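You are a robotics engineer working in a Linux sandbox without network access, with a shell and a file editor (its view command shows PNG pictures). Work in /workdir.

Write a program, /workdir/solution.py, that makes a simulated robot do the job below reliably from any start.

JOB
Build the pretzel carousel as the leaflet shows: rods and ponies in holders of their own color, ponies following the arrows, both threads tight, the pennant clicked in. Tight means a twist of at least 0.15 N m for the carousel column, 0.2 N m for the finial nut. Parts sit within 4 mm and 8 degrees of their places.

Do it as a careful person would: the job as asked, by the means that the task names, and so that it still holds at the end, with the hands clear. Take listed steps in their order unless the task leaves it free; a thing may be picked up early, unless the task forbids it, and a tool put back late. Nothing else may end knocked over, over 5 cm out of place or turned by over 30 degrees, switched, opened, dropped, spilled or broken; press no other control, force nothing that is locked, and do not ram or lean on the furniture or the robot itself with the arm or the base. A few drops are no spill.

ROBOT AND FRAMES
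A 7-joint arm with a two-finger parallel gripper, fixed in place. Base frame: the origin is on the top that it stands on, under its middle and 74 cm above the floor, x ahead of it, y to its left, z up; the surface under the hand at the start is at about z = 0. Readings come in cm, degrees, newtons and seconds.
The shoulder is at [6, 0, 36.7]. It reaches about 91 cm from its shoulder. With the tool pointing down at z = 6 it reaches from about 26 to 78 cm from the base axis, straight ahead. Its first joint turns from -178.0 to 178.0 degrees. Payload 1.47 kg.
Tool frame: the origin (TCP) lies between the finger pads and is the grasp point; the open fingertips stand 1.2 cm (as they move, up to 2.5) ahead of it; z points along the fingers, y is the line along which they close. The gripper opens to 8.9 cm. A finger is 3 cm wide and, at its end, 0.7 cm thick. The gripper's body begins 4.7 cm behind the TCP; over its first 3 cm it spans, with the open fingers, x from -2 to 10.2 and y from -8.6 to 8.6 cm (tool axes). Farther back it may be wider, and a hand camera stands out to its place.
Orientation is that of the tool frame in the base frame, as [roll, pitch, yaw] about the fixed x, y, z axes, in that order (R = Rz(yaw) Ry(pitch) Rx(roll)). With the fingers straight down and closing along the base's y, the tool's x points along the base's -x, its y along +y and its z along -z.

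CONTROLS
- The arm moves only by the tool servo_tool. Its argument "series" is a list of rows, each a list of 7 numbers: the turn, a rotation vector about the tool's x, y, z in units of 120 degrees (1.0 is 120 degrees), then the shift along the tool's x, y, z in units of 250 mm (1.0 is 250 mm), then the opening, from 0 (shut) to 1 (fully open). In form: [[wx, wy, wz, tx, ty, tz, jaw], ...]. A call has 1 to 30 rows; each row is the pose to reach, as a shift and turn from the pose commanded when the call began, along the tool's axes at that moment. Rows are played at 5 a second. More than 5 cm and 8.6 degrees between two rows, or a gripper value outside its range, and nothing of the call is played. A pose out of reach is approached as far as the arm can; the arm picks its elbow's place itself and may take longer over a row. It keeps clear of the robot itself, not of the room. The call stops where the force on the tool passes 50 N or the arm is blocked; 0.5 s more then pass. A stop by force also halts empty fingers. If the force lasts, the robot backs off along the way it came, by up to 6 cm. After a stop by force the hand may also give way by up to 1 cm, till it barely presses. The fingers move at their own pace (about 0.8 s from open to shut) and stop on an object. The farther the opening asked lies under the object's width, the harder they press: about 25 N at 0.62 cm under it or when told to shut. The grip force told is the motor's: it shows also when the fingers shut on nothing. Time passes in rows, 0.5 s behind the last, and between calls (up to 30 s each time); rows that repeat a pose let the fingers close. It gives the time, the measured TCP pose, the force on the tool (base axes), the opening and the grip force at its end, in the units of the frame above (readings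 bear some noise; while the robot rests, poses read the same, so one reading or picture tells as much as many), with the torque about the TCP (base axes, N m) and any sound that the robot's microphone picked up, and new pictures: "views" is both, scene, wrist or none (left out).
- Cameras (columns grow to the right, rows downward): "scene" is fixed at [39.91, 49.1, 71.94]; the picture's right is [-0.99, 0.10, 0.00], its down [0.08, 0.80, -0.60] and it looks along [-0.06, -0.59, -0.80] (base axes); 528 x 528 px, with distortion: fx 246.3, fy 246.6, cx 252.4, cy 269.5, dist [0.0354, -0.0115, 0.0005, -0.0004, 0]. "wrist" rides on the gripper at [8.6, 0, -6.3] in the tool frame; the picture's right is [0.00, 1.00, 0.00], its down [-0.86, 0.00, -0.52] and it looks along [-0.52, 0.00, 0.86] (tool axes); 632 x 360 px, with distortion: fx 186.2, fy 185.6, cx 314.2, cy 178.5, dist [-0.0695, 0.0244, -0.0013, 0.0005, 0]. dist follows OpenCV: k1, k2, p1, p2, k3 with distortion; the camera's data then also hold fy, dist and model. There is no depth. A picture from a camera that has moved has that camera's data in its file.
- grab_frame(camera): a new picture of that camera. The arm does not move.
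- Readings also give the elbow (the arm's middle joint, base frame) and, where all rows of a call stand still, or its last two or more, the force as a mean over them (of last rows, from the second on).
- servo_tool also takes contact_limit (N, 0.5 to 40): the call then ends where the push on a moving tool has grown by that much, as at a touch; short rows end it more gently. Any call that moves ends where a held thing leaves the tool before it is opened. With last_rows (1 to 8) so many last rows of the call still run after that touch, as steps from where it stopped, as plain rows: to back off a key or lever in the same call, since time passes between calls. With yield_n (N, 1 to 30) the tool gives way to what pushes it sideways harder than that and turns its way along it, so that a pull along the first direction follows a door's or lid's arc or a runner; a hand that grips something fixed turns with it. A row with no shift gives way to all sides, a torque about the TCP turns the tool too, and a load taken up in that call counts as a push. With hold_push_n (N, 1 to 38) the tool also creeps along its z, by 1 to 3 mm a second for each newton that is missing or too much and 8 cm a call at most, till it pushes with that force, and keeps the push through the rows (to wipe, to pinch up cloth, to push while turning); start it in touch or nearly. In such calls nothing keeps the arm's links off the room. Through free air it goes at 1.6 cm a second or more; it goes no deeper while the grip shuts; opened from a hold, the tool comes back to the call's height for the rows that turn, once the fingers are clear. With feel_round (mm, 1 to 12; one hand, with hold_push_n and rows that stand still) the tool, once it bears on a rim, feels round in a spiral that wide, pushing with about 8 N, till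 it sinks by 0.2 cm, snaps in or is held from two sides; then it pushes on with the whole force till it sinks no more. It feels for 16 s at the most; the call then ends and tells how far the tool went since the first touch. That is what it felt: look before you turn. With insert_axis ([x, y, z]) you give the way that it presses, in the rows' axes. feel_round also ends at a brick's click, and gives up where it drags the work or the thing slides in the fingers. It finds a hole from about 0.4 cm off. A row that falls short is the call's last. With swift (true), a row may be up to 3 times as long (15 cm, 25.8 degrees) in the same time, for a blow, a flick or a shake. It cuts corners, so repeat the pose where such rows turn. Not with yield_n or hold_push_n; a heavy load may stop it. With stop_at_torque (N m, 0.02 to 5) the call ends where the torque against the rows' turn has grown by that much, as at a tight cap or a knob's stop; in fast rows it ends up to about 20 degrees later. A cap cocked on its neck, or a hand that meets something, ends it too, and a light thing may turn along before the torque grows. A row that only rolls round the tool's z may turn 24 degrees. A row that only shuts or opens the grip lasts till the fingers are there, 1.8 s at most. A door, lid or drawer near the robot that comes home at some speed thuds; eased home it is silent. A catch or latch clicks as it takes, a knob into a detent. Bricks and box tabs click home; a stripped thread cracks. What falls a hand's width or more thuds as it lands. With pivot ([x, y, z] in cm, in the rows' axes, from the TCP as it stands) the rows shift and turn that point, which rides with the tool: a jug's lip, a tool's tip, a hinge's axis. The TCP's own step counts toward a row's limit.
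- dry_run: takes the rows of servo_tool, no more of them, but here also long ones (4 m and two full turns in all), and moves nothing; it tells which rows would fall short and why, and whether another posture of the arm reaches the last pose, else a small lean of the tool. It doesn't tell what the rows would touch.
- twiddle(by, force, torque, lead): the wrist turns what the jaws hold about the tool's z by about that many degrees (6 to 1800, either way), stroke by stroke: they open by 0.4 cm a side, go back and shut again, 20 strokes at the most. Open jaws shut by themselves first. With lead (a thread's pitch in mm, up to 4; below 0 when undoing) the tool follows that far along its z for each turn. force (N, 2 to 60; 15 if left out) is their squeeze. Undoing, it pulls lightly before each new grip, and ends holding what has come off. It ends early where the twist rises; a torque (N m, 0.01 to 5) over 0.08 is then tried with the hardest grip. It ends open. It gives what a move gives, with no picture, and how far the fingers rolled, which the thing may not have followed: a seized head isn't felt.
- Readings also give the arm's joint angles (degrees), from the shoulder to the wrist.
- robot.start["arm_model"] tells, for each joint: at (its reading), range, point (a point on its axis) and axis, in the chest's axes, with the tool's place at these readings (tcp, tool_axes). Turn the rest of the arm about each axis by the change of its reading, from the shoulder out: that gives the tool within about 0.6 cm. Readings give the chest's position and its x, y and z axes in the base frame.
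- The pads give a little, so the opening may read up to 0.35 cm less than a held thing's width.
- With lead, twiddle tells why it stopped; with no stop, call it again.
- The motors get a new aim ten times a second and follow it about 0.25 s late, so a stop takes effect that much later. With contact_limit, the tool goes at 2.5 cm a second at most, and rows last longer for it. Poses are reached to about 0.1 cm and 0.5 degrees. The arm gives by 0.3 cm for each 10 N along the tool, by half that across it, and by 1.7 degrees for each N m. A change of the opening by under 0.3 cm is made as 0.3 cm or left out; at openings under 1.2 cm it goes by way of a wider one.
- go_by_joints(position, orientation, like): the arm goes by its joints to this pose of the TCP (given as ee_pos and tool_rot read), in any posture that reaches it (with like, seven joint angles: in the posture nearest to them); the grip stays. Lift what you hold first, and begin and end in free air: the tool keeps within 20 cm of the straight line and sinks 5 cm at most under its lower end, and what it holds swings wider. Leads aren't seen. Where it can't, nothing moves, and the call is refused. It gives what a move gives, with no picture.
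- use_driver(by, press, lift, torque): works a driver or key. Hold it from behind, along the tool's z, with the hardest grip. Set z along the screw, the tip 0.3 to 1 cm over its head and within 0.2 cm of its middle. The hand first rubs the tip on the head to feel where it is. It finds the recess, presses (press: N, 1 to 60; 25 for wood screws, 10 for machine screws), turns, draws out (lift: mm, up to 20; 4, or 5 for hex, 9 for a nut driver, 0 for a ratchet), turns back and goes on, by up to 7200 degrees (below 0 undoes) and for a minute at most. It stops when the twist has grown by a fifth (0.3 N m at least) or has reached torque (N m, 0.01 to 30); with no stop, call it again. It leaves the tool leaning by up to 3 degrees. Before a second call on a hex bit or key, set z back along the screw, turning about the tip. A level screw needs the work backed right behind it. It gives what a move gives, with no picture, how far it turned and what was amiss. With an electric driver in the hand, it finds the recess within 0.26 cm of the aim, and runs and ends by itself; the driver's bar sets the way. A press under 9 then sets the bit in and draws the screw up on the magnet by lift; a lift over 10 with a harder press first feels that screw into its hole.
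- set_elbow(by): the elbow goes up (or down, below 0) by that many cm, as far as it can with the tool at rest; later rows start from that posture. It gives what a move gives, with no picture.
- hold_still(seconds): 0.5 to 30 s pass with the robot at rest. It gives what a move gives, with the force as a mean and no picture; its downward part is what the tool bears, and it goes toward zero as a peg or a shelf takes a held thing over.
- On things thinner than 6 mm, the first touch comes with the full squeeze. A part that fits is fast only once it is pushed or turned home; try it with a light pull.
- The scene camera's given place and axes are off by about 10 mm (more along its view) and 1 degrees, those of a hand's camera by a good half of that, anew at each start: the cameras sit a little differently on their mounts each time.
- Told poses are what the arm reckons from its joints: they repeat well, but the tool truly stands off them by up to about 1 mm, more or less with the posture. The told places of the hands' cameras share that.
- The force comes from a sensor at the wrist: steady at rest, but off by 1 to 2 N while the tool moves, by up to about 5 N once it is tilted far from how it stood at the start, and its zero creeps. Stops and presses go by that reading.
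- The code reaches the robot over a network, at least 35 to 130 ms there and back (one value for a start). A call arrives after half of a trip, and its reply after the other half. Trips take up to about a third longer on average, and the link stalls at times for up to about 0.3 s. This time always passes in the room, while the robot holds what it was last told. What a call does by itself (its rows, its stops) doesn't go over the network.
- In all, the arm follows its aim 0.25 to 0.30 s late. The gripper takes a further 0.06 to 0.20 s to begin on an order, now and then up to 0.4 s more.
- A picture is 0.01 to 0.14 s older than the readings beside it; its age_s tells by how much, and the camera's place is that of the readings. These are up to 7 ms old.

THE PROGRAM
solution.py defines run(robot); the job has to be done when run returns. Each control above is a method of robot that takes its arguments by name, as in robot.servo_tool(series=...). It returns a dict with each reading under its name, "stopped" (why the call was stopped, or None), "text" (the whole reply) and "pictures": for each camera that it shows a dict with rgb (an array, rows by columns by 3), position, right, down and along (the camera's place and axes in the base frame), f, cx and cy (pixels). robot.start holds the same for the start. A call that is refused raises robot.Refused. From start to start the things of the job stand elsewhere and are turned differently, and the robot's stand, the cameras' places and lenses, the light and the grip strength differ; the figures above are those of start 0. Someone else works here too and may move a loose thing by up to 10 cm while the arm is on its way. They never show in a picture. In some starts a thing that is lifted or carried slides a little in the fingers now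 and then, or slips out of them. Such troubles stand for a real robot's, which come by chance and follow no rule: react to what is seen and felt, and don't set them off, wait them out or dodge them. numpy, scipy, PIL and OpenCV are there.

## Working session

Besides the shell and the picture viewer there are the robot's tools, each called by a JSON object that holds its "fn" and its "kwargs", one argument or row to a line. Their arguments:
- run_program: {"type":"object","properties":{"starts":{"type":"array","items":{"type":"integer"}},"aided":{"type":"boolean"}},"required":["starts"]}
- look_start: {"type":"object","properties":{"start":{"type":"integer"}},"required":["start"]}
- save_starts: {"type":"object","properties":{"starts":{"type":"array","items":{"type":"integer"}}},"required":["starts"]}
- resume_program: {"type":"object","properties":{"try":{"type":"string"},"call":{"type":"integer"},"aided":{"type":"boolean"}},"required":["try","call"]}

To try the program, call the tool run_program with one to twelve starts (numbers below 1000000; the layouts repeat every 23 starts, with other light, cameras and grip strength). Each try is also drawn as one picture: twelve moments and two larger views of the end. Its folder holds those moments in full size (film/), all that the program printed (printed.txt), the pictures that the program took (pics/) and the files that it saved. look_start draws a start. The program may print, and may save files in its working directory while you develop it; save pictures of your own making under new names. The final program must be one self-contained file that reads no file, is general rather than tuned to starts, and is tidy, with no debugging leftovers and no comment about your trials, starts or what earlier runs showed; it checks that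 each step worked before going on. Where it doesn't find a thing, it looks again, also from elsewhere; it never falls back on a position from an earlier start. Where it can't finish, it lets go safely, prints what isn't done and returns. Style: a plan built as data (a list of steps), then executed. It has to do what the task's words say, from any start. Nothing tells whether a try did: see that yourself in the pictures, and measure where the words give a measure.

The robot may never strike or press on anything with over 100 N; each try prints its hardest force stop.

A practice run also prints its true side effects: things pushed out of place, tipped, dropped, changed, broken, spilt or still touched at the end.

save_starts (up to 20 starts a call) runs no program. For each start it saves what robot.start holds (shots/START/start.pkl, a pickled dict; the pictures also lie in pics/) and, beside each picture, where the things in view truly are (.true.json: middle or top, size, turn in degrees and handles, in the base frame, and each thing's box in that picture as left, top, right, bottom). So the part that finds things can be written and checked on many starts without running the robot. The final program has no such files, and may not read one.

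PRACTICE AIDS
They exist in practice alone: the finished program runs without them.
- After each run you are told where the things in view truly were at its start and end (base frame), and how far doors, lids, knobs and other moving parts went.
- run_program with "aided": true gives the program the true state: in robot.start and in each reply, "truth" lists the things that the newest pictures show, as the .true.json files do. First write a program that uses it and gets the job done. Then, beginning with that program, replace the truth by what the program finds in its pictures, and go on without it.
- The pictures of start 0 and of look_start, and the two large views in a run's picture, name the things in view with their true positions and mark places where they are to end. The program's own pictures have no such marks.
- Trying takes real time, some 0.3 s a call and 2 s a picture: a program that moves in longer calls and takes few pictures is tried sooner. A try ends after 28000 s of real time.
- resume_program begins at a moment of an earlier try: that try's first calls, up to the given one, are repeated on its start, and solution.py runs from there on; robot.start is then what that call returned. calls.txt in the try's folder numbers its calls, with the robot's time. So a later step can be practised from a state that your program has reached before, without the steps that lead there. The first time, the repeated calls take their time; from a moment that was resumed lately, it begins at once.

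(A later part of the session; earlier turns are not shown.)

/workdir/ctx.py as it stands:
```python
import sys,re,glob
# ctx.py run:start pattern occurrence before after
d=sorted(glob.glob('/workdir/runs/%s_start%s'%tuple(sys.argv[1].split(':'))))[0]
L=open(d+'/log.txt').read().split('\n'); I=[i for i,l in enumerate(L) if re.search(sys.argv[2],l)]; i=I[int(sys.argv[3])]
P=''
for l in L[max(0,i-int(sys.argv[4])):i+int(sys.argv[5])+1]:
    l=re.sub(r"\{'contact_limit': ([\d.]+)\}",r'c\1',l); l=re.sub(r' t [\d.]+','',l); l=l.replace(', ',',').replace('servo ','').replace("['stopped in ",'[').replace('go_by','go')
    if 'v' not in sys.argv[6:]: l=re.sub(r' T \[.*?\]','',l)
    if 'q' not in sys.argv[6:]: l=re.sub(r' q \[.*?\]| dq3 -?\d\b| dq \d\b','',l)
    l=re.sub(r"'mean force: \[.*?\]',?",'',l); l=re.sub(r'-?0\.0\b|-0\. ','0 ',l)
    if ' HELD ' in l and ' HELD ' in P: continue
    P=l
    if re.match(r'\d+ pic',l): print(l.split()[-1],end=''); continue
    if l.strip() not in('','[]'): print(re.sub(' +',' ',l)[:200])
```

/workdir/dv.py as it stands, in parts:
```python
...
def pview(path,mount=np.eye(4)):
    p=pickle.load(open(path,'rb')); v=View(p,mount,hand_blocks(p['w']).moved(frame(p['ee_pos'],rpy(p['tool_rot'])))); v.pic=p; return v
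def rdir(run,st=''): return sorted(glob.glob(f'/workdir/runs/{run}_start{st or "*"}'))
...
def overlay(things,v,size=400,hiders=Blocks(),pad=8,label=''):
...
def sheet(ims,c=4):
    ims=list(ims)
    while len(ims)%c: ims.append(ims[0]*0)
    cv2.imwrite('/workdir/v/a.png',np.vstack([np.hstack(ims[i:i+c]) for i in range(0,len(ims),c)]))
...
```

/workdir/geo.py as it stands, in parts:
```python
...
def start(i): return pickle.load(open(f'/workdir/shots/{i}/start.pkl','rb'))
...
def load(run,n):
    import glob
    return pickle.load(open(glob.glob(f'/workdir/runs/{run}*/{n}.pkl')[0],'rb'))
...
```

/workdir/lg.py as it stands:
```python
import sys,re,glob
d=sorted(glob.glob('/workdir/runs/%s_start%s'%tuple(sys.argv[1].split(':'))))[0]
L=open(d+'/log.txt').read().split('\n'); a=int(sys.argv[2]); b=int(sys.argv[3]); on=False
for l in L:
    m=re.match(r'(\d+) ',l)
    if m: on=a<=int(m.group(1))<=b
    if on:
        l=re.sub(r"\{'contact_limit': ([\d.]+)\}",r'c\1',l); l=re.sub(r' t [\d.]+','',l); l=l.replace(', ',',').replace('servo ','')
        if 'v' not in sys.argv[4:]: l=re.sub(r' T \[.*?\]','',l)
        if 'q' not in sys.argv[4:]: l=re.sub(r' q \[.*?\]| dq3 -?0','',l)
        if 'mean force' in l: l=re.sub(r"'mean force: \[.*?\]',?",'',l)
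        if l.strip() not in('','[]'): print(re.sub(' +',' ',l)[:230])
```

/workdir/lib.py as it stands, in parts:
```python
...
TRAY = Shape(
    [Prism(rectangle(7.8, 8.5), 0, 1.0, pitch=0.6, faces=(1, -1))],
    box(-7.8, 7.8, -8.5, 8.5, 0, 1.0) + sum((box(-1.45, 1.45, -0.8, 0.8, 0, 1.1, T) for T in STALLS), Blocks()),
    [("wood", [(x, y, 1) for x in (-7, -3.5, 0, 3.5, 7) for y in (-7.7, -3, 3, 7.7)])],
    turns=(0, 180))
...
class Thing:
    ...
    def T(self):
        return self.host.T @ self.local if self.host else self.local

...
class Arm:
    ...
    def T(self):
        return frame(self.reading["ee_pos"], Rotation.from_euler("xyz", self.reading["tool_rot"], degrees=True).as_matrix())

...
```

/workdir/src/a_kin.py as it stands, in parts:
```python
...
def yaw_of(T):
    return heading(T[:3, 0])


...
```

```bash
cd /workdir && python3 ctx.py 033:5 REFUSED 0 3 6 q | cut -c1-220; echo ------; python3 ctx.py 033:5 REFUSED 2 3 6 q| cut -c1-220; echo -----; python3 ctx.py 033:19 REFUSED 0 3 9 q | cut -c1-220; echo ----; python3 ctx.py 033:22 REFUSED 0 3 12 q | cut -c1-220
```

```text
p026 fit base n434 m0.85 [-0.01 -0.22 -0.04] [ 0. 0. -0.2] | err [-0.03 -0.17] z0 0 /0 tilt 0 dyaw 0.1
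98 go dq 3 [30.4,64.99,31.64] [-137.5,-20.7,23.2] F [-0.3,0.4,-0.3] w 2.81 q [66,24,3,102,59,18,-14]
98 go_joints REFUSED it found no way there; nothing moved {'position': [30.6,34.6,26.7],'like': [74.5,-3.0,0 ,139.0,122.4,-24.3,-94.2],'orientation': [180 ,-36.0,38.3]}
99 go dq 5 [33.05,53.8,31.72] [-147.5,-38.5,22.2] F [-0.3,0.1,-0.4] w 2.81 q [66,11,6,121,89,-4,-53]
99 go_joints REFUSED it found no way there; nothing moved {'position': [30.6,34.6,26.7],'like': [74.5,-3.0,0 ,139.0,122.4,-24.3,-94.2],'orientation': [180 ,-36.0,38.3]}
100 go dq 5 [32.91,44.94,29.62] [-163.1,-41.4,29.0] F [-0.6,0.2,-0.5] w 2.81 q [66,4,8,131,102,-15,-70]
101 go dq 11 [30.62,34.66,26.76] [-179.8,-35.8,38.1] F [-0.4,-0.1,-0.3] w 2.81 q [64,-3,10,138,125,-24,-97]
p027 fit rod guide HELD n109 m0.71 [ 0. 0. -0.01] [0. 0. 0.] | err [0.07 0.05] z0 23.1/23.1 tilt 0 dyaw -2.8
------
274 n1 d0.00 dq3 -0 [35.3,-6.29,5.45] [180 ,14.8,169.2] F [0.3,-1.2,-0.3] w 5.29 q [34,36,-56,164,-54,-38,-129]
275 n3 d1.60 dq3 -4 [35.29,-6.27,7.05] [180 ,14.8,169.2] F [0.6,-0.8,-0.5] w 5.29 q [36,30,-60,166,-59,-32,-128]
276 n8 d7.24 dq3 6 [41.07,-7.39,11.34] [180 ,14.9,169.3] F [0.5,-1.0,-0.1] w 5.29 q [27,21,-53,144,-110,-21,-78]
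276 go_joints REFUSED it found no way there; nothing moved {'position': [55.4,9.0,30.6],'like': [41.4,-7.3,-29.1,137.7,-39.5,25.1,-55.7],'orientation': [151.1,11.4,97.1]}
276 go_joints REFUSED it found no way there; nothing moved {'position': [55.0,-0.7,21.1],'like': [34.0,6.8,-41.3,141.0,-74.9,2.1,-66.8],'orientation': [162.8,29.7,130.7]}
277 go dq 2 [49.71,-4.35,15.75] [174.1,26.5,152.2] F [0 ,-1.0,-0.1] w 5.29 q [28,13,-45,143,-93,-9,-72]
278 go dq 2 [55.02,-0.62,21.14] [162.9,29.6,130.8] F [-0.2,-1.0,-0.6] w 5.29 q [32,6,-39,141,-74,2,-68]
279 go dq 5 [55.7,8.35,30.14] [151.8,12.5,98.6] F [0 ,-1.2,-0.1] w 4.75 q [36,-6,-25,138,-38,24,-59]
 ['stopped: the held thing left the tool']
## seat the purple pony: the arm was stopped on its way: the held thing left the tool; the commanded pose is now the measured one [615s]
-----
274 n1 d0.00 dq3 0 [37.83,8.87,5.47] [180 ,15.0,-141.8] F [-0.2,0.2,0.7] w 5.33 q [-28,27,25,145,-128,0,-97]
275 n3 d1.60 dq3 -4 [37.79,8.87,6.99] [180 ,15.0,-141.8] F [-0.3,0.4,0.1] w 5.33 q [-24,22,21,146,-124,-3,-100]
276 n13 d13.20 dq3 -58 [37.87,8.9,20.25] [-179.9,14.9,-141.8] F [-0.4,0.6,-0.1] w 5.33 q [44,2,-37,137,-162,-30,-46]
276 go_joints REFUSED it found no way there; nothing moved {'position': [61.2,28.2,42.3],'like': [49.5,3.4,-18.7,114.4,-53.5,28.7,-46.0],'orientation': [134.4,21.3,108.7]}
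276 go_joints REFUSED it found no way there; nothing moved {'position': [56.8,24.8,33.7],'like': [46.5,2.4,-28.0,125.7,-107.9,-0.7,-46.2],'orientation': [151.8,45.5,161.4]}
277 go dq 1 [48.54,19.12,25.92] [172.3,36.1,-163.7] F [-0.6,0.5,0.1] w 5.33 q [44,2,-32,131,-136,-16,-45]
278 go dq 2 [56.83,24.89,33.72] [151.7,45.7,161.4] F [-0.3,0.2,0 ] w 5.33 q [49,3,-30,125,-109,-1,-45]
278 go_joints REFUSED it found no way there; nothing moved {'position': [61.2,28.2,42.3],'like': [49.5,3.4,-18.7,114.4,-53.5,28.7,-46.0],'orientation': [134.4,21.3,108.7]}
279 go dq 2 [61.3,27.01,40.06] [134.0,38.0,127.9] F [-0.3,0.2,0.1] w 5.33 q [51,3,-27,120,-81,14,-45]
280 go dq 4 [61.14,28.22,42.32] [134.4,21.2,108.8] F [-0.3,0.1,0.1] w 5.29 q [53,3,-23,114,-53,28,-46]
281 go dq 2 [38.57,40.18,19.89] [179.9,15.0,33.8] F [-0.4,0.4,-0.2] w 5.29 q [51,28,-2,99,5,68,13]
p068 fit purple pony HELD n75 m0.72 [ 0. -0.03 0.01] [-0.5 0. 0 ] | err [0.12 0.04] z0 15.4/15.4 tilt 1 dyaw 1.8
----
 locate purple pony 3 conv 0.75 tilt 69 | at [23.0,-26.6,3.6] err [ 0.03 -0.02 0.05] tilt 67
## seat the purple pony: no grip serves for the purple pony [763s]
329 n1 d0.00 dq3 -0 [25.2,-22.47,24.07] [179.9,0.1,59.8] F [-0.6,0.5,0.2] w 6.53 q [-50,-28,1,158,0,50,-110]
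329 go_joints REFUSED it found no way there; nothing moved {'position': [16.6,-24.9,15.1],'like': [-63.9,-21.5,0 ,175.9,94.9,13.9,59.7],'orientation': [180 ,30 ,144.7]}
330 go dq 1 [27.18,-23.57,20.59] [-154.0,-7.4,-73.6] F [-0.5,0.6,0 ] w 6.53 q [-56,-25,-1,167,47,31,-24]
330 go_joints REFUSED it found no way there; nothing moved {'position': [16.6,-24.9,15.1],'like': [-63.9,-21.5,0 ,175.9,94.9,13.9,59.7],'orientation': [180 ,30 ,144.7]}
331 go dq 1 [23.2,-25.45,18.25] [-153.6,18.5,-138.7] F [-0.8,0.2,0.2] w 6.53 q [-59,-23,-1,172,71,22,18]
331 go_joints REFUSED it found no way there; nothing moved {'position': [16.6,-24.9,15.1],'like': [-63.9,-21.5,0 ,175.9,94.9,13.9,59.7],'orientation': [180 ,30 ,144.7]}
332 go dq 2 [20.18,-25.57,16.68] [-164.7,28.3,-175.5] F [-0.9,0.5,0.3] w 6.53 q [-60,-22,-2,174,84,18,38]
332 go_joints REFUSED it found no way there; nothing moved {'position': [16.6,-24.9,15.1],'like': [-63.9,-21.5,0 ,175.9,94.9,13.9,59.7],'orientation': [180 ,30 ,144.7]}
## seat the yellow pony: go_joints was refused: it found no way there; nothing moved [772s]
333 n1 d0.00 dq3 0 [20.22,-25.58,16.7] [-164.6,28.2,-175.2] F [-0.8,0.5,0.4] w 6.53 q [-60,-22,-2,174,83,18,38]
334 go dq 5 [18.16,-28.27,11.32] [179.9,14.9,144.5] F [0 ,0.2,0.4] w 6.53 q [-33,0,-25,165,69,6,89]
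p080 fit yellow pony n57 m0.88 [ 0.08 0.01 -0.02] [-0.1 0. 0.4] | err [ 0.06 0 ] z0 1.0/1.0 tilt 0 dyaw 0 
336 c7.0 n3 d4.09 dq3 1 [17.31,-26.02,7.99] [-180 ,15.0,145.0] F [-0.5,0.4,0.2] w 6.53 q [-32,9,-24,160,107,9,54]
```

```bash
cd /workdir && python3 ctx.py 033:19 "twist of only" 0 48 12 q v | cut -c1-230
```

```text
486 n1 d0.00 dq3 0 [32.4,35.89,21.4] [179.9,-0.1,-150 ] F [0.5,0.5,-0.4] T [-0.08,0.04,0.01] w 2.74 q [132,31,-83,129,39,54,175]
487 n3 d0.10 dq3 0 [32.4,35.89,21.4] [180 ,-0.1,-150 ] F [0.7,0.5,-0.3] T [-0.1,0.07,0 ] w 2.74 q [132,31,-83,129,39,54,175]
488 n5 d0.10 dq3 0 [32.4,35.89,21.4] [180 ,-0.1,-150 ] F [0.6,0.6,-0.3] T [-0.1,0.07,0.01] w 2.74 q [132,31,-83,129,39,54,175]
 ["out of reach,approached as far as the arm can: row 2 (row 2: the arm would meet the robot's body; short by 0.1 cm and 3.0 degrees)"]
489 n7 d0.10 dq3 0 [32.4,35.89,21.4] [180 ,-0.1,-150 ] F [0.6,0.6,-0.2] T [-0.09,0.07,0.01] w 2.74 q [132,31,-83,129,39,54,175]
 ["out of reach,approached as far as the arm can: row 2 (row 2: the arm would meet the robot's body; short by 0 cm and 3.0 degrees)"]
490 n9 d0.10 dq3 0 [32.4,35.89,21.4] [180 ,-0.1,-150 ] F [0.6,0.6,-0.2] T [-0.1,0.03,0 ] w 2.74 q [132,31,-83,129,39,54,175]
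 ["out of reach,approached as far as the arm can: row 2 (row 2: the arm would meet the robot's body; short by 0 cm and 3.0 degrees)"]
491 n11 d0.10 dq3 0 [32.4,35.89,21.4] [180 ,-0.1,-150 ] F [0.4,0.5,0 ] T [-0.07,0.04,0 ] w 2.74 q [132,31,-83,129,39,54,175]
 ["out of reach,approached as far as the arm can: row 2 (row 2: the arm would meet the robot's body; short by 0 cm and 3.0 degrees)"]
492 n13 d0.10 dq3 0 [32.4,35.89,21.4] [180 ,-0.1,-150 ] F [0.5,0.4,-0.2] T [-0.1,0.05,0.01] w 2.74 q [132,31,-83,129,39,54,175]
 ["out of reach,approached as far as the arm can: row 2 (row 2: the arm would meet the robot's body; short by 0 cm and 3.0 degrees)"]
493 n15 d0.10 dq3 0 [32.4,35.89,21.4] [180 ,-0.1,-150 ] F [0.5,0.4,-0.2] T [-0.09,0.04,0 ] w 2.74 q [132,31,-83,129,39,54,175]
 ["out of reach,approached as far as the arm can: row 2 (row 2: the arm would meet the robot's body; short by 0 cm and 3.0 degrees)"]
494 n17 d0.10 dq3 0 [32.4,35.89,21.4] [180 ,-0.1,-150 ] F [0.6,0.5,-0.4] T [-0.1,0.06,0 ] w 2.74 q [132,31,-83,129,39,54,175]
 ["out of reach,approached as far as the arm can: row 2 (row 2: the arm would meet the robot's body; short by 0 cm and 3.0 degrees)"]
495 n18 d0.10 dq3 0 [32.4,35.89,21.4] [180 ,-0.1,-150 ] F [0.5,0.4,-0.2] T [-0.1,0.04,0 ] w 2.74 q [132,31,-83,129,39,54,175]
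 ["out of reach,approached as far as the arm can: row 2 (row 2: the arm would meet the robot's body; short by 0 cm and 3.0 degrees)"]
496 n20 d0.10 dq3 0 [32.4,35.89,21.4] [180 ,-0.1,-150 ] F [0.6,0.4,-0.3] T [-0.08,0.04,0.01] w 2.74 q [132,31,-83,129,39,54,175]
 ["out of reach,approached as far as the arm can: row 2 (row 2: the arm would meet the robot's body; short by 0 cm and 3.0 degrees)"]
497 n22 d0.10 dq3 0 [32.4,35.89,21.4] [180 ,-0.1,-150 ] F [0.6,0.7,-0.2] T [-0.06,0.05,0.01] w 2.74 q [132,31,-83,129,39,54,175]
 ["out of reach,approached as far as the arm can: row 2 (row 2: the arm would meet the robot's body; short by 0 cm and 3.0 degrees)"]
498 n24 d0.11 dq3 0 [32.4,35.89,21.41] [180 ,-0.1,-150 ] F [0.5,0.5,-0.1] T [-0.1,0.05,0.01] w 2.74 q [132,31,-83,129,39,54,175]
 ["out of reach,approached as far as the arm can: row 2 (row 2: the arm would meet the robot's body; short by 0 cm and 3.0 degrees)"]
499 n1 d0.00 dq3 -0 [32.3,35.92,21.4] [180 ,-0.1,-150 ] F [0.1,0.6,-0.4] T [-0.09,0.01,0.02] w 3.85 q [132,31,-83,129,39,54,175]
500 n2 d0.01 dq3 0 [32.31,35.91,21.4] [180 ,-0.1,-150 ] F [0.2,0.6,-0.5] T [-0.09,0.02,0.02] w 3.85 q [132,31,-83,129,39,54,175]
501 n3 d1.98 dq3 -0 [32.3,35.9,21.5] [180 ,-0.1,-150 ] F [0.3,0.6,-0.4] T [-0.08,0.05,0.01] w 3.85 q [133,31,-83,129,39,54,175]
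 ["out of reach,approached as far as the arm can: row 1 (row 1: the arm would meet the robot's body; short by 0.9 cm and 0 degrees)"]
502 set_e {'by': 6} [32.31,35.89,21.5] [180 ,-0.1,-150 ] F [0.3,0.7,-0.6] T [-0.09,0.03,0.02] w 3.85 q [133,31,-83,129,39,54,175]
 ['out of reach,approached as far as the arm can: row 1']
503 n3 d1.88 dq3 0 [32.31,35.9,21.5] [180 ,-0.1,-150 ] F [0.4,0.8,-0.5] T [-0.1,0.05,0.02] w 3.85 q [133,31,-83,129,39,54,175]
 ["out of reach,approached as far as the arm can: row 1 (row 1: the arm would meet the robot's body; short by 0.9 cm and 0 degrees)"]
504 set_e {'by': -12} [32.31,35.89,21.5] [180 ,-0.1,-150 ] F [0.2,0.8,-0.7] T [-0.1,0.03,0.02] w 3.85 q [133,31,-83,129,39,54,175]
 ['out of reach,approached as far as the arm can: row 1']
505 n3 d1.88 dq3 0 [32.31,35.89,21.5] [180 ,-0.1,-150 ] F [0.2,0.9,-0.6] T [-0.12,0.02,0.02] w 3.85 q [133,31,-83,129,39,54,175]
 ["out of reach,approached as far as the arm can: row 1 (row 1: the arm would meet the robot's body; short by 0.9 cm and 0 degrees)"]
506 n6 d5.44 dq3 0 [32.31,35.89,21.5] [180 ,-0.1,-150 ] F [0.2,0.8,-0.5] T [-0.11,0.03,0.01] w 3.85 q [133,31,-83,129,39,54,175]
 ["out of reach,approached as far as the arm can: row 1 (row 1: the arm would meet the robot's body; short by 1.1 cm and 0 degrees)"]
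507 set_e {'by': 6} [32.31,35.89,21.5] [180 ,-0.1,-150 ] F [0.2,0.7,-0.5] T [-0.1,0.02,0.01] w 3.85 q [133,31,-83,129,39,54,175]
 ['out of reach,approached as far as the arm can: row 1']
508 n6 d5.44 dq3 0 [32.31,35.89,21.5] [180 ,-0.1,-150 ] F [0.3,0.7,-0.6] T [-0.09,0.03,0.02] w 3.85 q [133,31,-83,129,39,54,175]
 ["out of reach,approached as far as the arm can: row 1 (row 1: the arm would meet the robot's body; short by 1.1 cm and 0 degrees)"]
509 set_e {'by': -12} [32.31,35.89,21.5] [180 ,-0.1,-150 ] F [0.3,0.9,-0.6] T [-0.12,0.03,0.01] w 3.85 q [133,31,-83,129,39,54,175]
 ['out of reach,approached as far as the arm can: row 1']
510 n6 d5.44 dq3 0 [32.31,35.89,21.5] [180 ,-0.1,-150 ] F [0.3,0.8,-0.6] T [-0.1,0.04,0.02] w 3.85 q [133,31,-83,129,39,54,175]
 ["out of reach,approached as far as the arm can: row 1 (row 1: the arm would meet the robot's body; short by 1.1 cm and 0 degrees)"]
p114 fit finial nut n64 m0.91 [ 0.08 -0.04 -0.02] [-0.4 0.5 0 ] 
## screw on the finial nut: the finial nut took a twist of only 0.00 N m [1351s]
512 n1 d0.00 dq3 0 [32.31,35.89,21.5] [180 ,-0.1,-150 ] F [0.2,0.7,-0.7] T [-0.1,0.03,0.02] w 3.85 q [133,31,-83,129,39,54,175]
513 go dq 41 [30.17,38.09,21.24] [-179.6,-3.3,-132.1] F [5.2,-2.9,0.6] T [-0.22,-0.11,-0.04] w 4.0 q [126,23,-71,126,27,53,169]
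 ['stopped: the force on the tool passed its limit at 62 N (the readings are from after the stop)']
## screw on the finial nut: the arm was stopped on its way: the force on the tool passed its limit at 62 N (the readings are from after the stop); the commanded pose is now the measured one [1356s]
514 n1 d0.00 dq3 0 [30.16,38.07,21.26] [-180 ,-3.5,-131.8] F [5.7,-3.6,1.9] T [-0.23,-0.17,-0.05] w 4.0 q [125,23,-71,126,28,54,169]
515 go dq 3 [29.75,36.02,32.77] [172.0,-4.6,-94.5] F [-0.3,0.5,-0.6] T [-0.08,-0.03,0.04] w 3.85 q [87,-1,-32,117,4,72,148]
516 go dq 31 [32.35,35.95,26.09] [180 ,-0.1,-56.9] F [0.5,0.9,-0.5] T [-0.13,0.07,0.01] w 3.85 q [85,0,-31,128,0,52,111]
p115 fit finial nut n63 m0.89 [0.25 0.12 0. ] [0 0 -0.] 
518 c7.0 n2 d1.13 dq3 0 [32.61,36.05,25.04] [180 ,0 ,-57.1] F [0 ,1.0,-0.4] T [-0.13,-0.02,0.02] w 3.85 q [84,2,-31,129,1,50,110]
p116 fit finial nut n64 m0.86 [ 0.01 -0.02 0. ] [0 0 -0.] 
```

```bash
cd /workdir && python3 lg.py 033:19 474 486 q | cut -c1-210; cat src/a_kin.py | sed -n 60,158p; python3 - <<'E'
import pickle
s=pickle.load(open('runs/033_start19/start.pkl','rb'))
print([j['range'] for j in s['arm_model']['joints']] if 'joints' in s['arm_model'] else s['arm_model'])
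E
```

```text
474 n14 d14.40 dq3 0 [10.62,52.34,18.1] [179.9,0.0,165.0] F [0.2,0.6,-0.4] w 2.77 q [84,21,1,115,0,44,-80]
475 go_by dq 8 [32.43,35.74,26.94] [-180.0,0.1,167.7] F [-0.1,0.4,-0.6] w 2.77 q [61,-1,-8,128,0,53,-114]
476 pic p112
 fit finial nut HELD n48 m0.83 [0. 0. 0.] [-0. 0. -0.] 
 fit finial nut HELD n50 m0.24 [0. 0. 0.22] [-0. -0. -0.] 
 fit finial nut HELD n52 m0.19 [ 0. -0. 0.02] [0. 0. 0.] 
 fit finial nut HELD n48 m0.27 [0. 0. 0.06] [-0. 0. -0.] 
 fit base n145 m0.91 [0.08 0.07 0.01] [-0. 0. 0.2] | err [0.16 0. ] z0 0.0/0.0 tilt 0 dyaw 0.1
477 c7.0 n2 d1.07 dq3 0 [32.46,35.89,25.87] [-179.9,-0.1,167.8] F [0.2,0.5,-0.5] w 2.77 q [61,0,-7,128,0,51,-114]
478 pic p113
 fit finial nut HELD n48 m0.90 [ 0. 0. -0.08] [-0. 0. 0.] 
 fit finial nut HELD n50 m0.28 [-0. 0. 0.08] [-0. -0. 0.] 
 fit finial nut HELD n53 m0.19 [-0. 0. -0.06] [-0. 0. 0.] 
 fit finial nut HELD n48 m0.35 [ 0. 0. -0.04] [-0. -0. 0.] 
 fit base n143 m0.88 [-0.01 -0.01 -0.01] [-0. -0. -0.1] | err [ 0.15 -0.01] z0 -0.0/0.0 tilt 0 dyaw -0.0
479 c7.0 n2 d2.50 dq3 0 [32.45,35.84,23.38] [-179.9,-0.1,167.8] F [0.2,0.6,-0.7] w 2.77 q [61,3,-7,130,0,47,-115]
480 c3.0 n10 d2.00 dq3 0 [32.44,35.85,22.33] [-179.9,-0.1,167.8] F [0.0,0.6,0.2] w 2.74 q [61,4,-7,131,1,46,-115]
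 ['stopped in row 7: TOUCH']
481 twidd {'by': 1800,'torque': 0.25,'lead': 1.35} [32.36,35.88,21.79] [179.7,-0.3,-102.0] F [0.2,0.7,0.0] w 4.14 q [41,5,13,131,-1,45,157]
 ['fingers rolled: 1170.0','strokes: 7']
482 twidd {'by': 1800,'torque': 0.25,'lead': 1.35} [32.42,35.83,21.47] [180.0,0.2,-102.5] F [0.5,0.4,-0.2] w 4.14 q [36,5,17,132,-2,44,158]
 ['fingers rolled: 900.0','strokes: 6']
483 twidd {'by': 1800,'torque': 0.25,'lead': 1.35} [32.36,35.89,21.42] [-180.0,0.1,-31.5] F [0.2,0.8,-0.4] w 4.14 q [32,5,21,132,-3,44,87]
 ['fingers rolled: 85.0','strokes: 3','stopped: the twist at the wrist rose to the torque asked for']
484 n1 d0.00 dq3 0 [32.35,35.89,21.41] [-180.0,0.1,-31.5] F [0.2,0.8,-0.4] w 3.85 q [32,5,21,132,-3,44,87]
485 n28 d0.01 dq3 -104 [32.39,35.9,21.4] [180.0,0.0,-150.0] F [0.5,0.8,-0.3] w 3.85 q [132,31,-83,129,39,54,175]
 ["out of reach,approached as far as the arm can: row 21 (row 21: the arm would meet the robot's body; short by 0.0 cm and 6.0 degrees)"]
486 n1 d0.00 dq3 0 [32.4,35.89,21.4] [179.9,-0.1,-150.0] F [0.5,0.5,-0.4] w 2.74 q [132,31,-83,129,39,54,175]


def turn_between(A, B):
    """Angle between two frames, in degrees."""
    return math.degrees(math.acos(np.clip((np.trace(A[:3, :3].T @ B[:3, :3]) - 1) / 2, -1, 1)))


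def twist(x):
    """Frame from a shift and a rotation vector in degrees."""
    return frame(x[:3], Rotation.from_rotvec(x[3:], degrees=True).as_matrix())


def untwist(T):
    return np.r_[T[:3, 3], Rotation.from_matrix(T[:3, :3]).as_rotvec(degrees=True)]


def hand_pose(p, side, lean=0.0):
    """Tool frame at p. The camera stands toward the heading 'side'; lean > 0 tips the hand toward it."""
    return frame(p, rot("z", side) @ rot("y", lean) @ np.diag([1.0, -1.0, -1.0]))


# ---------------------------------------------------------------- kinematics

class Kinematics:
    """Batched forward and inverse kinematics from the robot's own arm model."""

    def __init__(self, start):
        model = start["arm_model"]
        chest = np.array(start["chest position"], float)
        self.limits = np.array(model["range"], float)
        self.axes = np.array(model["axis"], float)
        self.axes /= np.linalg.norm(self.axes, axis=1, keepdims=True)
        self.points = np.array(model["point"], float) + chest
        u, _, vt = np.linalg.svd(np.array(model["tool_axes"], float).T)
        self.tool = frame(np.array(model["tcp"], float) + chest, u @ vt)
        links = self.links(-np.array([model["at"]], float))[0]
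        self.axes = np.einsum("jab,jb->ja", links[:, :3, :3], self.axes)
        self.points = np.einsum("jab,jb->ja", links[:, :3, :3], self.points) + links[:, :3, 3]
        self.tool = links[6] @ self.tool
        self.shoulder = self.points[0]

    def links(self, Q):
        """Motion of each link from the posture with all joints at zero: (n, 7, 4, 4)."""
        a = np.radians(Q)[..., None, None]
        K = np.cross(np.eye(3)[None], self.axes[:, None, :])
        R = np.eye(3) + np.sin(a) * K + (1 - np.cos(a)) * (K @ K)
        T = np.zeros((len(Q), 7, 4, 4))
        T[..., :3, :3] = R
        T[..., :3, 3] = self.points - (R @ self.points[..., None])[..., 0]
        T[..., 3, 3] = 1
        for j in range(1, 7):
            T[:, j] = T[:, j - 1] @ T[:, j]
        return T

    def forward(self, Q):
        return self.links(np.atleast_2d(Q))[:, 6] @ self.tool

    def refine(self, Q, goals, rounds=14):
        """Newton steps toward the goals with the upper arm's roll (joint 3) held; gives postures and success."""
        Q = np.array(Q, float)
        free = [0, 1, 3, 4, 5, 6]
        error = np.zeros(len(Q))
        todo = np.arange(len(Q))
        for _ in range(rounds):
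            L = self.links(Q[todo])
            T = L[:, 6] @ self.tool
            G = goals[todo]
            e = np.c_[G[:, :3, 3] - T[:, :3, 3],
                      20 * Rotation.from_matrix(G[:, :3, :3] @ T[:, :3, :3].transpose(0, 2, 1)).as_rotvec()]
            error[todo] = np.linalg.norm(e, axis=1)
            left = error[todo] > 0.02
            if not left.any():
                break
            todo, L, T, e = todo[left], L[left], T[left], e[left]
            w = (L[..., :3, :3] @ self.axes[..., None])[..., 0]
            o = (L[..., :3, :3] @ self.points[..., None])[..., 0] + L[..., :3, 3]
            J = np.concatenate([np.cross(w, T[:, None, :3, 3] - o), 20 * w], axis=2)[:, free]
            step = np.linalg.solve(J @ J.transpose(0, 2, 1) + 0.5 * np.eye(6), J @ e[..., None])[..., 0]
            step *= np.minimum(1, 0.6 / (np.abs(step).max(axis=1, keepdims=True) + 1e-9))
            Q[np.ix_(todo, free)] += np.degrees(step)
        return Q, error < 0.05

    def solve(self, goals, roll=0.0, flip=0):
        """Postures with the elbow up that reach the goals; flip = 1 or -1 turns the wrist over."""
        goals = np.asarray(goals)
        d = goals[:, :3, 3] - 18 * goals[:, :3, 2] - self.shoulder
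        Q = np.tile([0.0, 15.0, roll, 110.0, 150.0 * flip, -50.0 if flip else 55.0, 0.0], (len(goals), 1))
        Q[:, 0] = np.degrees(np.arctan2(d[:, 1], d[:, 0])) - roll
        M = self.forward(Q)[:, :3, :3].transpose(0, 2, 1) @ goals[:, :3, :3]
        Q[:, 6] = np.degrees(np.arctan2(M[:, 1, 0] - M[:, 0, 1], M[:, 0, 0] + M[:, 1, 1]))
        Q, ok = self.refine(Q, goals, 25)
        Q[:, [0, 1, 4, 5, 6]] = wrap(Q[:, [0, 1, 4, 5, 6]])
        return Q, ok

    def slack(self, Q):
        """Degrees left to each joint's nearer limit."""
        return np.minimum(Q - self.limits[:, 0], self.limits[:, 1] - Q)


{'at': [40.21, -20.01, 7.79, 143.14, 3.15, 56.77, -134.34], 'range': [[-175.0, 175.0], [-116.0, 118.0], [-175.0, 175.0], [-3.0, 181.0], [-175.0, 175.0], [-95.0, 178.0], [-175.0, 175.0]], 'point': [[6.0, 0.0, 0.0], [6.0, 0.0, 0.0], [-1.66, -6.47, 27.53], [1.62, -2.77, 29.31], [24.24, 21.1, 17.0], [24.24, 21.1, 17.0], [29.54, 26.54, 7.3]], 'axis': [[0.0, 0.0, 1.0], [-0.6455, 0.7637, 0.0], [-0.2613, -0.2209, 0.9396], [-0.7369, 0.6744, -0.0464], [0.5831, 0.5993, -0.5484], [-0.7169, 0.6972, -0.0004], [0.0, -0.0006, -1.0]], 'slides': [False, False, False, False, False, False, False], 'tcp': [29.54, 26.53, -7.68], 'tool_axes': [[-1.0, -0.0025, 0.0], [-0.0025, 1.0, -0.0006], [0.0, -0.0006, -1.0]]}
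```

```bash
cd /workdir && for s in 2 3 4 16 22 5 1; do echo == $s; grep "locate" runs/033_start$s/log.txt | sed 's/ \+/ /g; s/locate //; s/conv //' | cut -c1-110 | uniq | awk 'NR<=14'; done; cat src/b_solids.py | sed -n 1,95p
```

```text
== 2
 purple pony 3 0.54 tilt 34 | at [58.4, 28.5, 2.1] err [-0.03 -0.44 0.19] tilt 74
 purple pony 6 0.54 tilt 42 | at [58.4, 28.5, 2.1] err [-0.1 -0.25 -0.17] tilt 74
 purple pony 13 0.58 tilt 50 | at [58.4, 28.5, 2.1] err [-0.01 -0.17 -0.05] tilt 74
 purple pony 3 0.69 tilt 74 | at [58.3, 28.5, 2.1] err [ 0.06 -0.04 0.01] tilt 74
 purple pony 3 0.71 tilt 74 | at [58.8, 28.4, 2.1] err [0.1 0.05 0.02] tilt 74
 purple pony 3 0.71 tilt 76 | at [59.1, 28.4, 2.1] err [0.09 0.08 0.04] tilt 74
 purple pony 3 0.68 tilt 72 | at [60.0, 28.6, 2.1] err [ 0.08 -0.01 0.05] tilt 75
 purple pony 3 0.64 tilt 79 | at [54.6, 26.6, 3.6] err [ 0.16 -0.03 -0.03] tilt 80
 pony tray 3 0.79 tilt 0 
== 3
 base 3 0.83 tilt 0 | at [18.7, -35.5, 2.1] err [-0.06 -0.11 0.01] tilt 0
 base 3 0.80 tilt 0 | at [18.7, -35.5, 2.1] err [-0.06 -0.11 0.01] tilt 0
 blue pony 3 0.56 tilt 52 | at [29.6, -3.1, 3.6] err [ 0.03 -0. -0.02] tilt 49
 blue pony 6 0.68 tilt 50 | at [29.6, -3.1, 3.6] err [ 0.01 -0.05 -0.04] tilt 49
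== 4
 base 3 0.92 tilt 0 | at [35.2, -26.1, 2.1] err [ 0.05 -0.16 0.01] tilt 0
 base 3 0.91 tilt 0 | at [35.2, -26.1, 2.1] err [ 0.05 -0.14 0.01] tilt 0
 pony tray 3 0.72 tilt 0 
 purple pony 3 0.40 tilt 69 | at [1.8, -32.1, 3.6] err [ 0.61 -0.5 1.27] tilt 50
 purple pony 6 0.68 tilt 51 | at [1.8, -32.1, 3.6] err [-0.12 -0.04 -0.05] tilt 50
 base 3 0.87 tilt 0 | at [35.2, -26.1, 2.1] err [ 0.06 -0.14 0.01] tilt 0
 blue pony 3 0.86 tilt 90 | at [0.2, -40.2, 0.4] err [ 0.01 -0.04 -0. ] tilt 90
 blue pony 3 0.78 tilt 90 | at [47.6, 5.6, 0.4] err [ 0.03 -0.09 -0. ] tilt 90
== 16
 base 3 0.80 tilt 0 | at [34.0, 17.0, 2.1] err [0.01 0. 0.01] tilt 0
 blue pony 3 0.62 tilt 90 | at [17.0, -30.2, 1.0] err [-0.02 0.07 -0.6 ] tilt 87
 blue pony 3 0.41 tilt 151 | at [21.7, -19.2, 1.4] err [0.41 0.13 1.17] tilt 90
 blue pony 6 0.86 tilt 89 | at [21.7, -19.2, 1.4] err [ 0. -0.02 -0.05] tilt 90
 blue pony 3 0.46 tilt 90 | at [17.0, -30.2, 1.0] err [-0.3 -0.23 -0.6 ] tilt 86
 blue pony 6 0.38 tilt 145 | at [23.5, -21.7, 1.4] err [0.24 0.23 0.68] tilt 90
 blue pony 14 0.90 tilt 88 | at [23.5, -21.7, 1.4] err [-0.06 -0.02 -0.05] tilt 90
== 22
 purple pony 3 0.75 tilt 69 | at [23.0, -26.6, 3.6] err [ 0.03 -0.02 0.05] tilt 67
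 yellow pony 3 0.42 tilt 176 | at [23.3, -20.5, 2.5] err [-0.95 -0.46 0.47] tilt 90
 yellow pony 6 0.43 tilt 32 | at [23.3, -20.5, 2.5] err [-1.58 0.67 -0.85] tilt 90
 yellow pony 13 0.49 tilt 111 | at [23.3, -20.5, 2.5] err [ 0.31 -0.18 -0.04] tilt 90
 base 3 0.93 tilt 0 | at [39.4, 8.1, 2.1] err [0.11 0.06 0.01] tilt 0
 base 3 0.91 tilt 0 | at [39.4, 8.1, 2.1] err [0.09 0.07 0.01] tilt 0
 blue pony 3 0.74 tilt 31 | at [16.4, -24.0, 4.5] err [-0.02 -0.08 -0.06] tilt 30
== 5
 purple pony 3 0.25 tilt 1 | at [25.1, 30.4, 5.6] err [ 1.192e+01 9.120e+00 -1.000e-02] tilt 0
 purple pony 6 0.21 tilt 0 | at [25.1, 30.4, 5.6] err [ 1.172e+01 9.070e+00 -1.000e-02] tilt 0
 purple pony 13 0.45 tilt 74 | at [25.1, 30.4, 5.6] err [11.21 8.92 -3.72] tilt 0
 purple pony 3 0.14 tilt 4 | at [25.1, 30.4, 5.6] err [11.3 8.78 -0. ] tilt 0
 purple pony 6 0.10 tilt 50 | at [25.1, 30.4, 5.6] err [11.3 -1.14 3.49] tilt 0
 purple pony 13 0.32 tilt 97 | at [25.1, 30.4, 5.6] err [11.77 9.37 -2.85] tilt 0
 purple pony 3 0.14 tilt 0 | at [60.5, 15.0, 0.7] err [-4.78 -5.1 2.3 ] tilt 90
 purple pony 6 0.14 tilt 170 | at [25.1, 30.4, 5.6] err [11.14 -1.81 4.16] tilt 0
 purple pony 13 0.41 tilt 69 | at [25.1, 30.4, 5.6] err [12.29 9.02 -3.55] tilt 0
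 purple pony 3 0.15 tilt 110 | at [60.5, 15.0, 0.7] err [-11.17 3.93 1.39] tilt 90
 purple pony 6 0.14 tilt 112 | at [25.1, 30.4, 5.6] err [11.35 -1.5 3.22] tilt 0
 purple pony 13 0.32 tilt 126 | at [25.1, 30.4, 5.6] err [11.31 9.29 -2.05] tilt 0
 purple pony 3 0.20 tilt 9 | at [60.5, 15.0, 0.7] err [-0.94 -0.09 2.12] tilt 90
 purple pony 6 0.41 tilt 114 | at [25.1, 30.4, 5.6] err [22.97 5.37 -4.55] tilt 0
== 1
 column 3 0.96 tilt 93 | at [49.0, 32.6, 1.1] err [ 0.09 -0.05 -0.08] tilt 93
 column 3 0.97 tilt 93 | at [49.0, 32.6, 1.1] err [ 0.06 -0.03 -0.08] tilt 93
 base 3 0.91 tilt 0 | at [43.0, 7.0, 2.1] err [-0.02 -0.01 0.01] tilt 0
 base 3 0.90 tilt 0 | at [43.0, 7.0, 2.1] err [-0.03 -0.01 0.01] tilt 0
 purple pony 3 0.66 tilt 18 | at [32.7, -28.7, 4.3] err [ 0.01 -0.04 -0.08] tilt 17
 purple pony 3 0.55 tilt 40 | at [33.8, 10.5, 1.9] err [-0.17 -0.53 -0.28] tilt 144
 purple pony 6 0.45 tilt 144 | at [33.8, 10.5, 1.9] err [ 0.23 -0.24 -0.56] tilt 144
 purple pony 13 0.49 tilt 137 | at [33.8, 10.5, 1.9] err [ 0.2 -0.27 -0.54] tilt 144
 pony tray 3 0.15 tilt 0 
 pony tray 6 0.17 tilt 0 
 pony tray 13 0.28 tilt 0 
 pony tray 3 0.17 tilt 0 
 pony tray 6 0.15 tilt 0 
 pony tray 13 0.17 tilt 0 
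# ---------------------------------------------------------------- solids

class Blocks:
    """Boxes and cylinders, for distances and lines of sight. A size is (half x, half y, half z, radius)."""

    def __init__(self, poses=(), sizes=()):
        self.poses = np.array(poses, float).reshape(-1, 4, 4)
        self.sizes = np.array(sizes, float).reshape(-1, 4)

    def __add__(self, other):
        return Blocks(np.r_[self.poses, other.poses], np.r_[self.sizes, other.sizes])

    def moved(self, T):
        return Blocks(T @ self.poses, self.sizes)

    def local(self, P):
        return (P[None] - self.poses[:, None, :3, 3]) @ self.poses[:, :3, :3]

    def distances(self, P):
        """Signed distance from each block to each point."""
        q = np.abs(self.local(P)) - self.sizes[:, None, :3]
        side = (np.hypot(np.maximum(q[..., 0], 0), np.maximum(q[..., 1], 0))
                + np.minimum(np.maximum(q[..., 0], q[..., 1]), 0) - self.sizes[:, 3:])
        return np.hypot(np.maximum(side, 0), np.maximum(q[..., 2], 0)) + np.minimum(np.maximum(side, q[..., 2]), 0)

    def nearest(self, P):
        """Distance from each of many points to the nearest block."""
        return functools.reduce(np.minimum, (Blocks(*block).distances(P)[0] for block in zip(self.poses, self.sizes)))

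    def gap(self, balls, far=6.0):
        """Least distance to any of the balls (x, y, z, radius), told up to 'far'."""
        if not len(self.poses) or not len(balls):
            return far
        middle = balls[:, :3].mean(axis=0)
        spread = (np.linalg.norm(balls[:, :3] - middle, axis=1) + balls[:, 3]).max()
        near = self.distances(middle[None])[:, 0] < spread + far
        if not near.any():
            return far
        return min(far, float((Blocks(self.poses[near], self.sizes[near]).distances(balls[:, :3]) - balls[:, 3]).min()))

    def balls(self):
        """Balls that fill the blocks well enough to keep them off other things."""
        balls = []
        for T, (hx, hy, hz, radius) in zip(self.poses, self.sizes):
            r = max(0.35, min(hx + radius, hy + radius, hz))
            pitch = 1.2 * max(r, 0.8)
            xs, ys, zs = (np.linspace(-1, 1, math.ceil(2 * max(h - r, 0) / pitch) + 1) * max(h - r, 0) for h in (hx, hy, hz))
            plan = [(x, y, 0) for x in xs for y in ys]
            for rho in np.arange(radius - r, 0.1, -2.5 * pitch):
                plan += list(ring(rho, 0, math.ceil(2 * np.pi * rho / pitch)))
            balls += [(*apply(T, p + z * UP), r) for p in plan for z in zs]
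        return np.array(balls)

    def hides(self, eye, P, grow=0.0):
        """Which points lie behind a block, seen from the eye."""
        if not len(self.poses):
            return np.zeros(len(P), bool)
        o = self.local(eye[None])
        d = self.local(P) - o
        d = np.where(np.abs(d) < 1e-9, 1e-9, d)
        radius = self.sizes[:, 3:]
        half = np.maximum(self.sizes[:, None, :3] + np.c_[radius, radius, 0 * radius][:, None] + grow, 0.01)
        t0, t1 = (-half - o) / d, (half - o) / d
        enter, leave = np.minimum(t0, t1).max(axis=2), np.maximum(t0, t1).min(axis=2)
        a = (d[..., :2] ** 2).sum(axis=2)
        b = (d[..., :2] * o[..., :2]).sum(axis=2)
        root = b * b - a * ((o[..., :2] ** 2).sum(axis=2) - (radius + grow) ** 2)
        reach = np.sqrt(np.maximum(root, 0))
        enter = np.where(radius > 0, np.maximum(enter, (-b - reach) / a), enter)
        leave = np.where(radius > 0, np.minimum(leave, (-b + reach) / a), leave)
        return ((enter < leave) & (enter < 1) & (leave > 0)).any(axis=0)


def box(x0, x1, y0, y1, z0, z1, T=np.eye(4)):
    return Blocks([T @ frame(((x0 + x1) / 2, (y0 + y1) / 2, (z0 + z1) / 2))],
                  [(abs(x1 - x0) / 2, abs(y1 - y0) / 2, abs(z1 - z0) / 2, 0)])


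def cylinder(r, z0, z1, T=np.eye(4)):
    return Blocks([T @ frame((0, 0, (z0 + z1) / 2))], [(0, 0, abs(z1 - z0) / 2, r)])


def rectangle(hx, hy):
    return [(-hx, -hy), (hx, -hy), (hx, hy), (-hx, hy)]


def ring(r, z, count, phase=0.0):
    return np.array([polar(r, phase + 360 * k / count, z) for k in range(count)])


def spaced(a, b, pitch, trim=0.0):
    """Evenly spread points between a and b, away from both ends."""
    a, b = np.asarray(a, float), np.asarray(b, float)
    length = norm(b - a)
    n = max(1, round((length - 2 * trim) / pitch))
```

```bash
cd /workdir && grep -n "^##" runs/033_start1/log.txt | cut -c1-130 | sed -n 11,26p; cat > t_x.py <<'E'
from dv import *
import devrun
d=rdir('033','1')[0]
F=sorted(glob.glob(d+'/loc*.pkl'))
for f in F:
    e,t,seats,reach,ns=devrun.load(f)
    if t.shape is TRAY: break
print(f,ns,t.T[:3,3],yaw_of(t.T),[ (str(g),g.T[:3,3]) for g in t.guests])
V=[pview(d+'/p%03d.pkl'%n,e.mount) for n in ns]
print([(x['name'],x['centre'],x['yaw'],x['tilt']) for x in V[0].pic['truth'] if 'pony' in x['name']])
sheet([overlay([t],v,420,pad=40) for v in V],3)
E
python3 t_x.py
```

```text
377:## done: seat the pink rod [571s]
408:## done: seat the pink rod [610s]
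489:## seat the purple pony: the purple pony doesn't go in [689s]
502:## done: make room round the base [712s]
563:## seat the purple pony: the purple pony doesn't go in [767s]
576:## done: make room round the base [788s]
625:## seat the purple pony: the purple pony is not where it was [835s]
660:## seat the purple pony: something is in the way [878s]
718:## seat the purple pony: the purple pony doesn't sit right [962s]
719:## seat the purple pony: no grip serves for the purple pony [963s]
726:## seat the purple pony: the purple pony is not where it was [976s]
763:## seat the purple pony: the pony tray is not where it was [1020s]
797:## seat the purple pony: the pony tray is not where it was [1065s]
831:## seat the purple pony: the pony tray is not where it was [1111s]
865:## seat the purple pony: the pony tray is not where it was [1159s]
899:## seat the purple pony: the pony tray is not where it was [1206s]
/workdir/runs/033_start1/loc0490.pkl [115, 116, 117] [ 25.46 -25.48  -0.  ] -153.0027206922143 [('purple pony', array([ 24.35, -32.77,   1.  ])), ('yellow pony', array([ 29.29, -23.52,   1.  ])), ('yellow pony', array([ 21.63, -27.43,   1.  ])), ('blue pony', array([ 26.57, -18.18,   1.  ])), ('blue pony', array([ 18.91, -22.08,   1.  ]))]
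[('blue pony', [23.1, -5.3, 0.4], -146.0, 90), ('yellow pony', [34.1, -19.7, 3.1], -18.0, 102), ('purple pony', [33.8, 10.5, 1.9], -108.0, 144), ('blue pony', [25.4, -24.5, 1.3], -93.0, 104), ('yellow pony', [35.2, -29.9, 1.9], -170.0, 104), ('purple pony', [37.2, -30.5, 1.1], 51.0, 94)]
```

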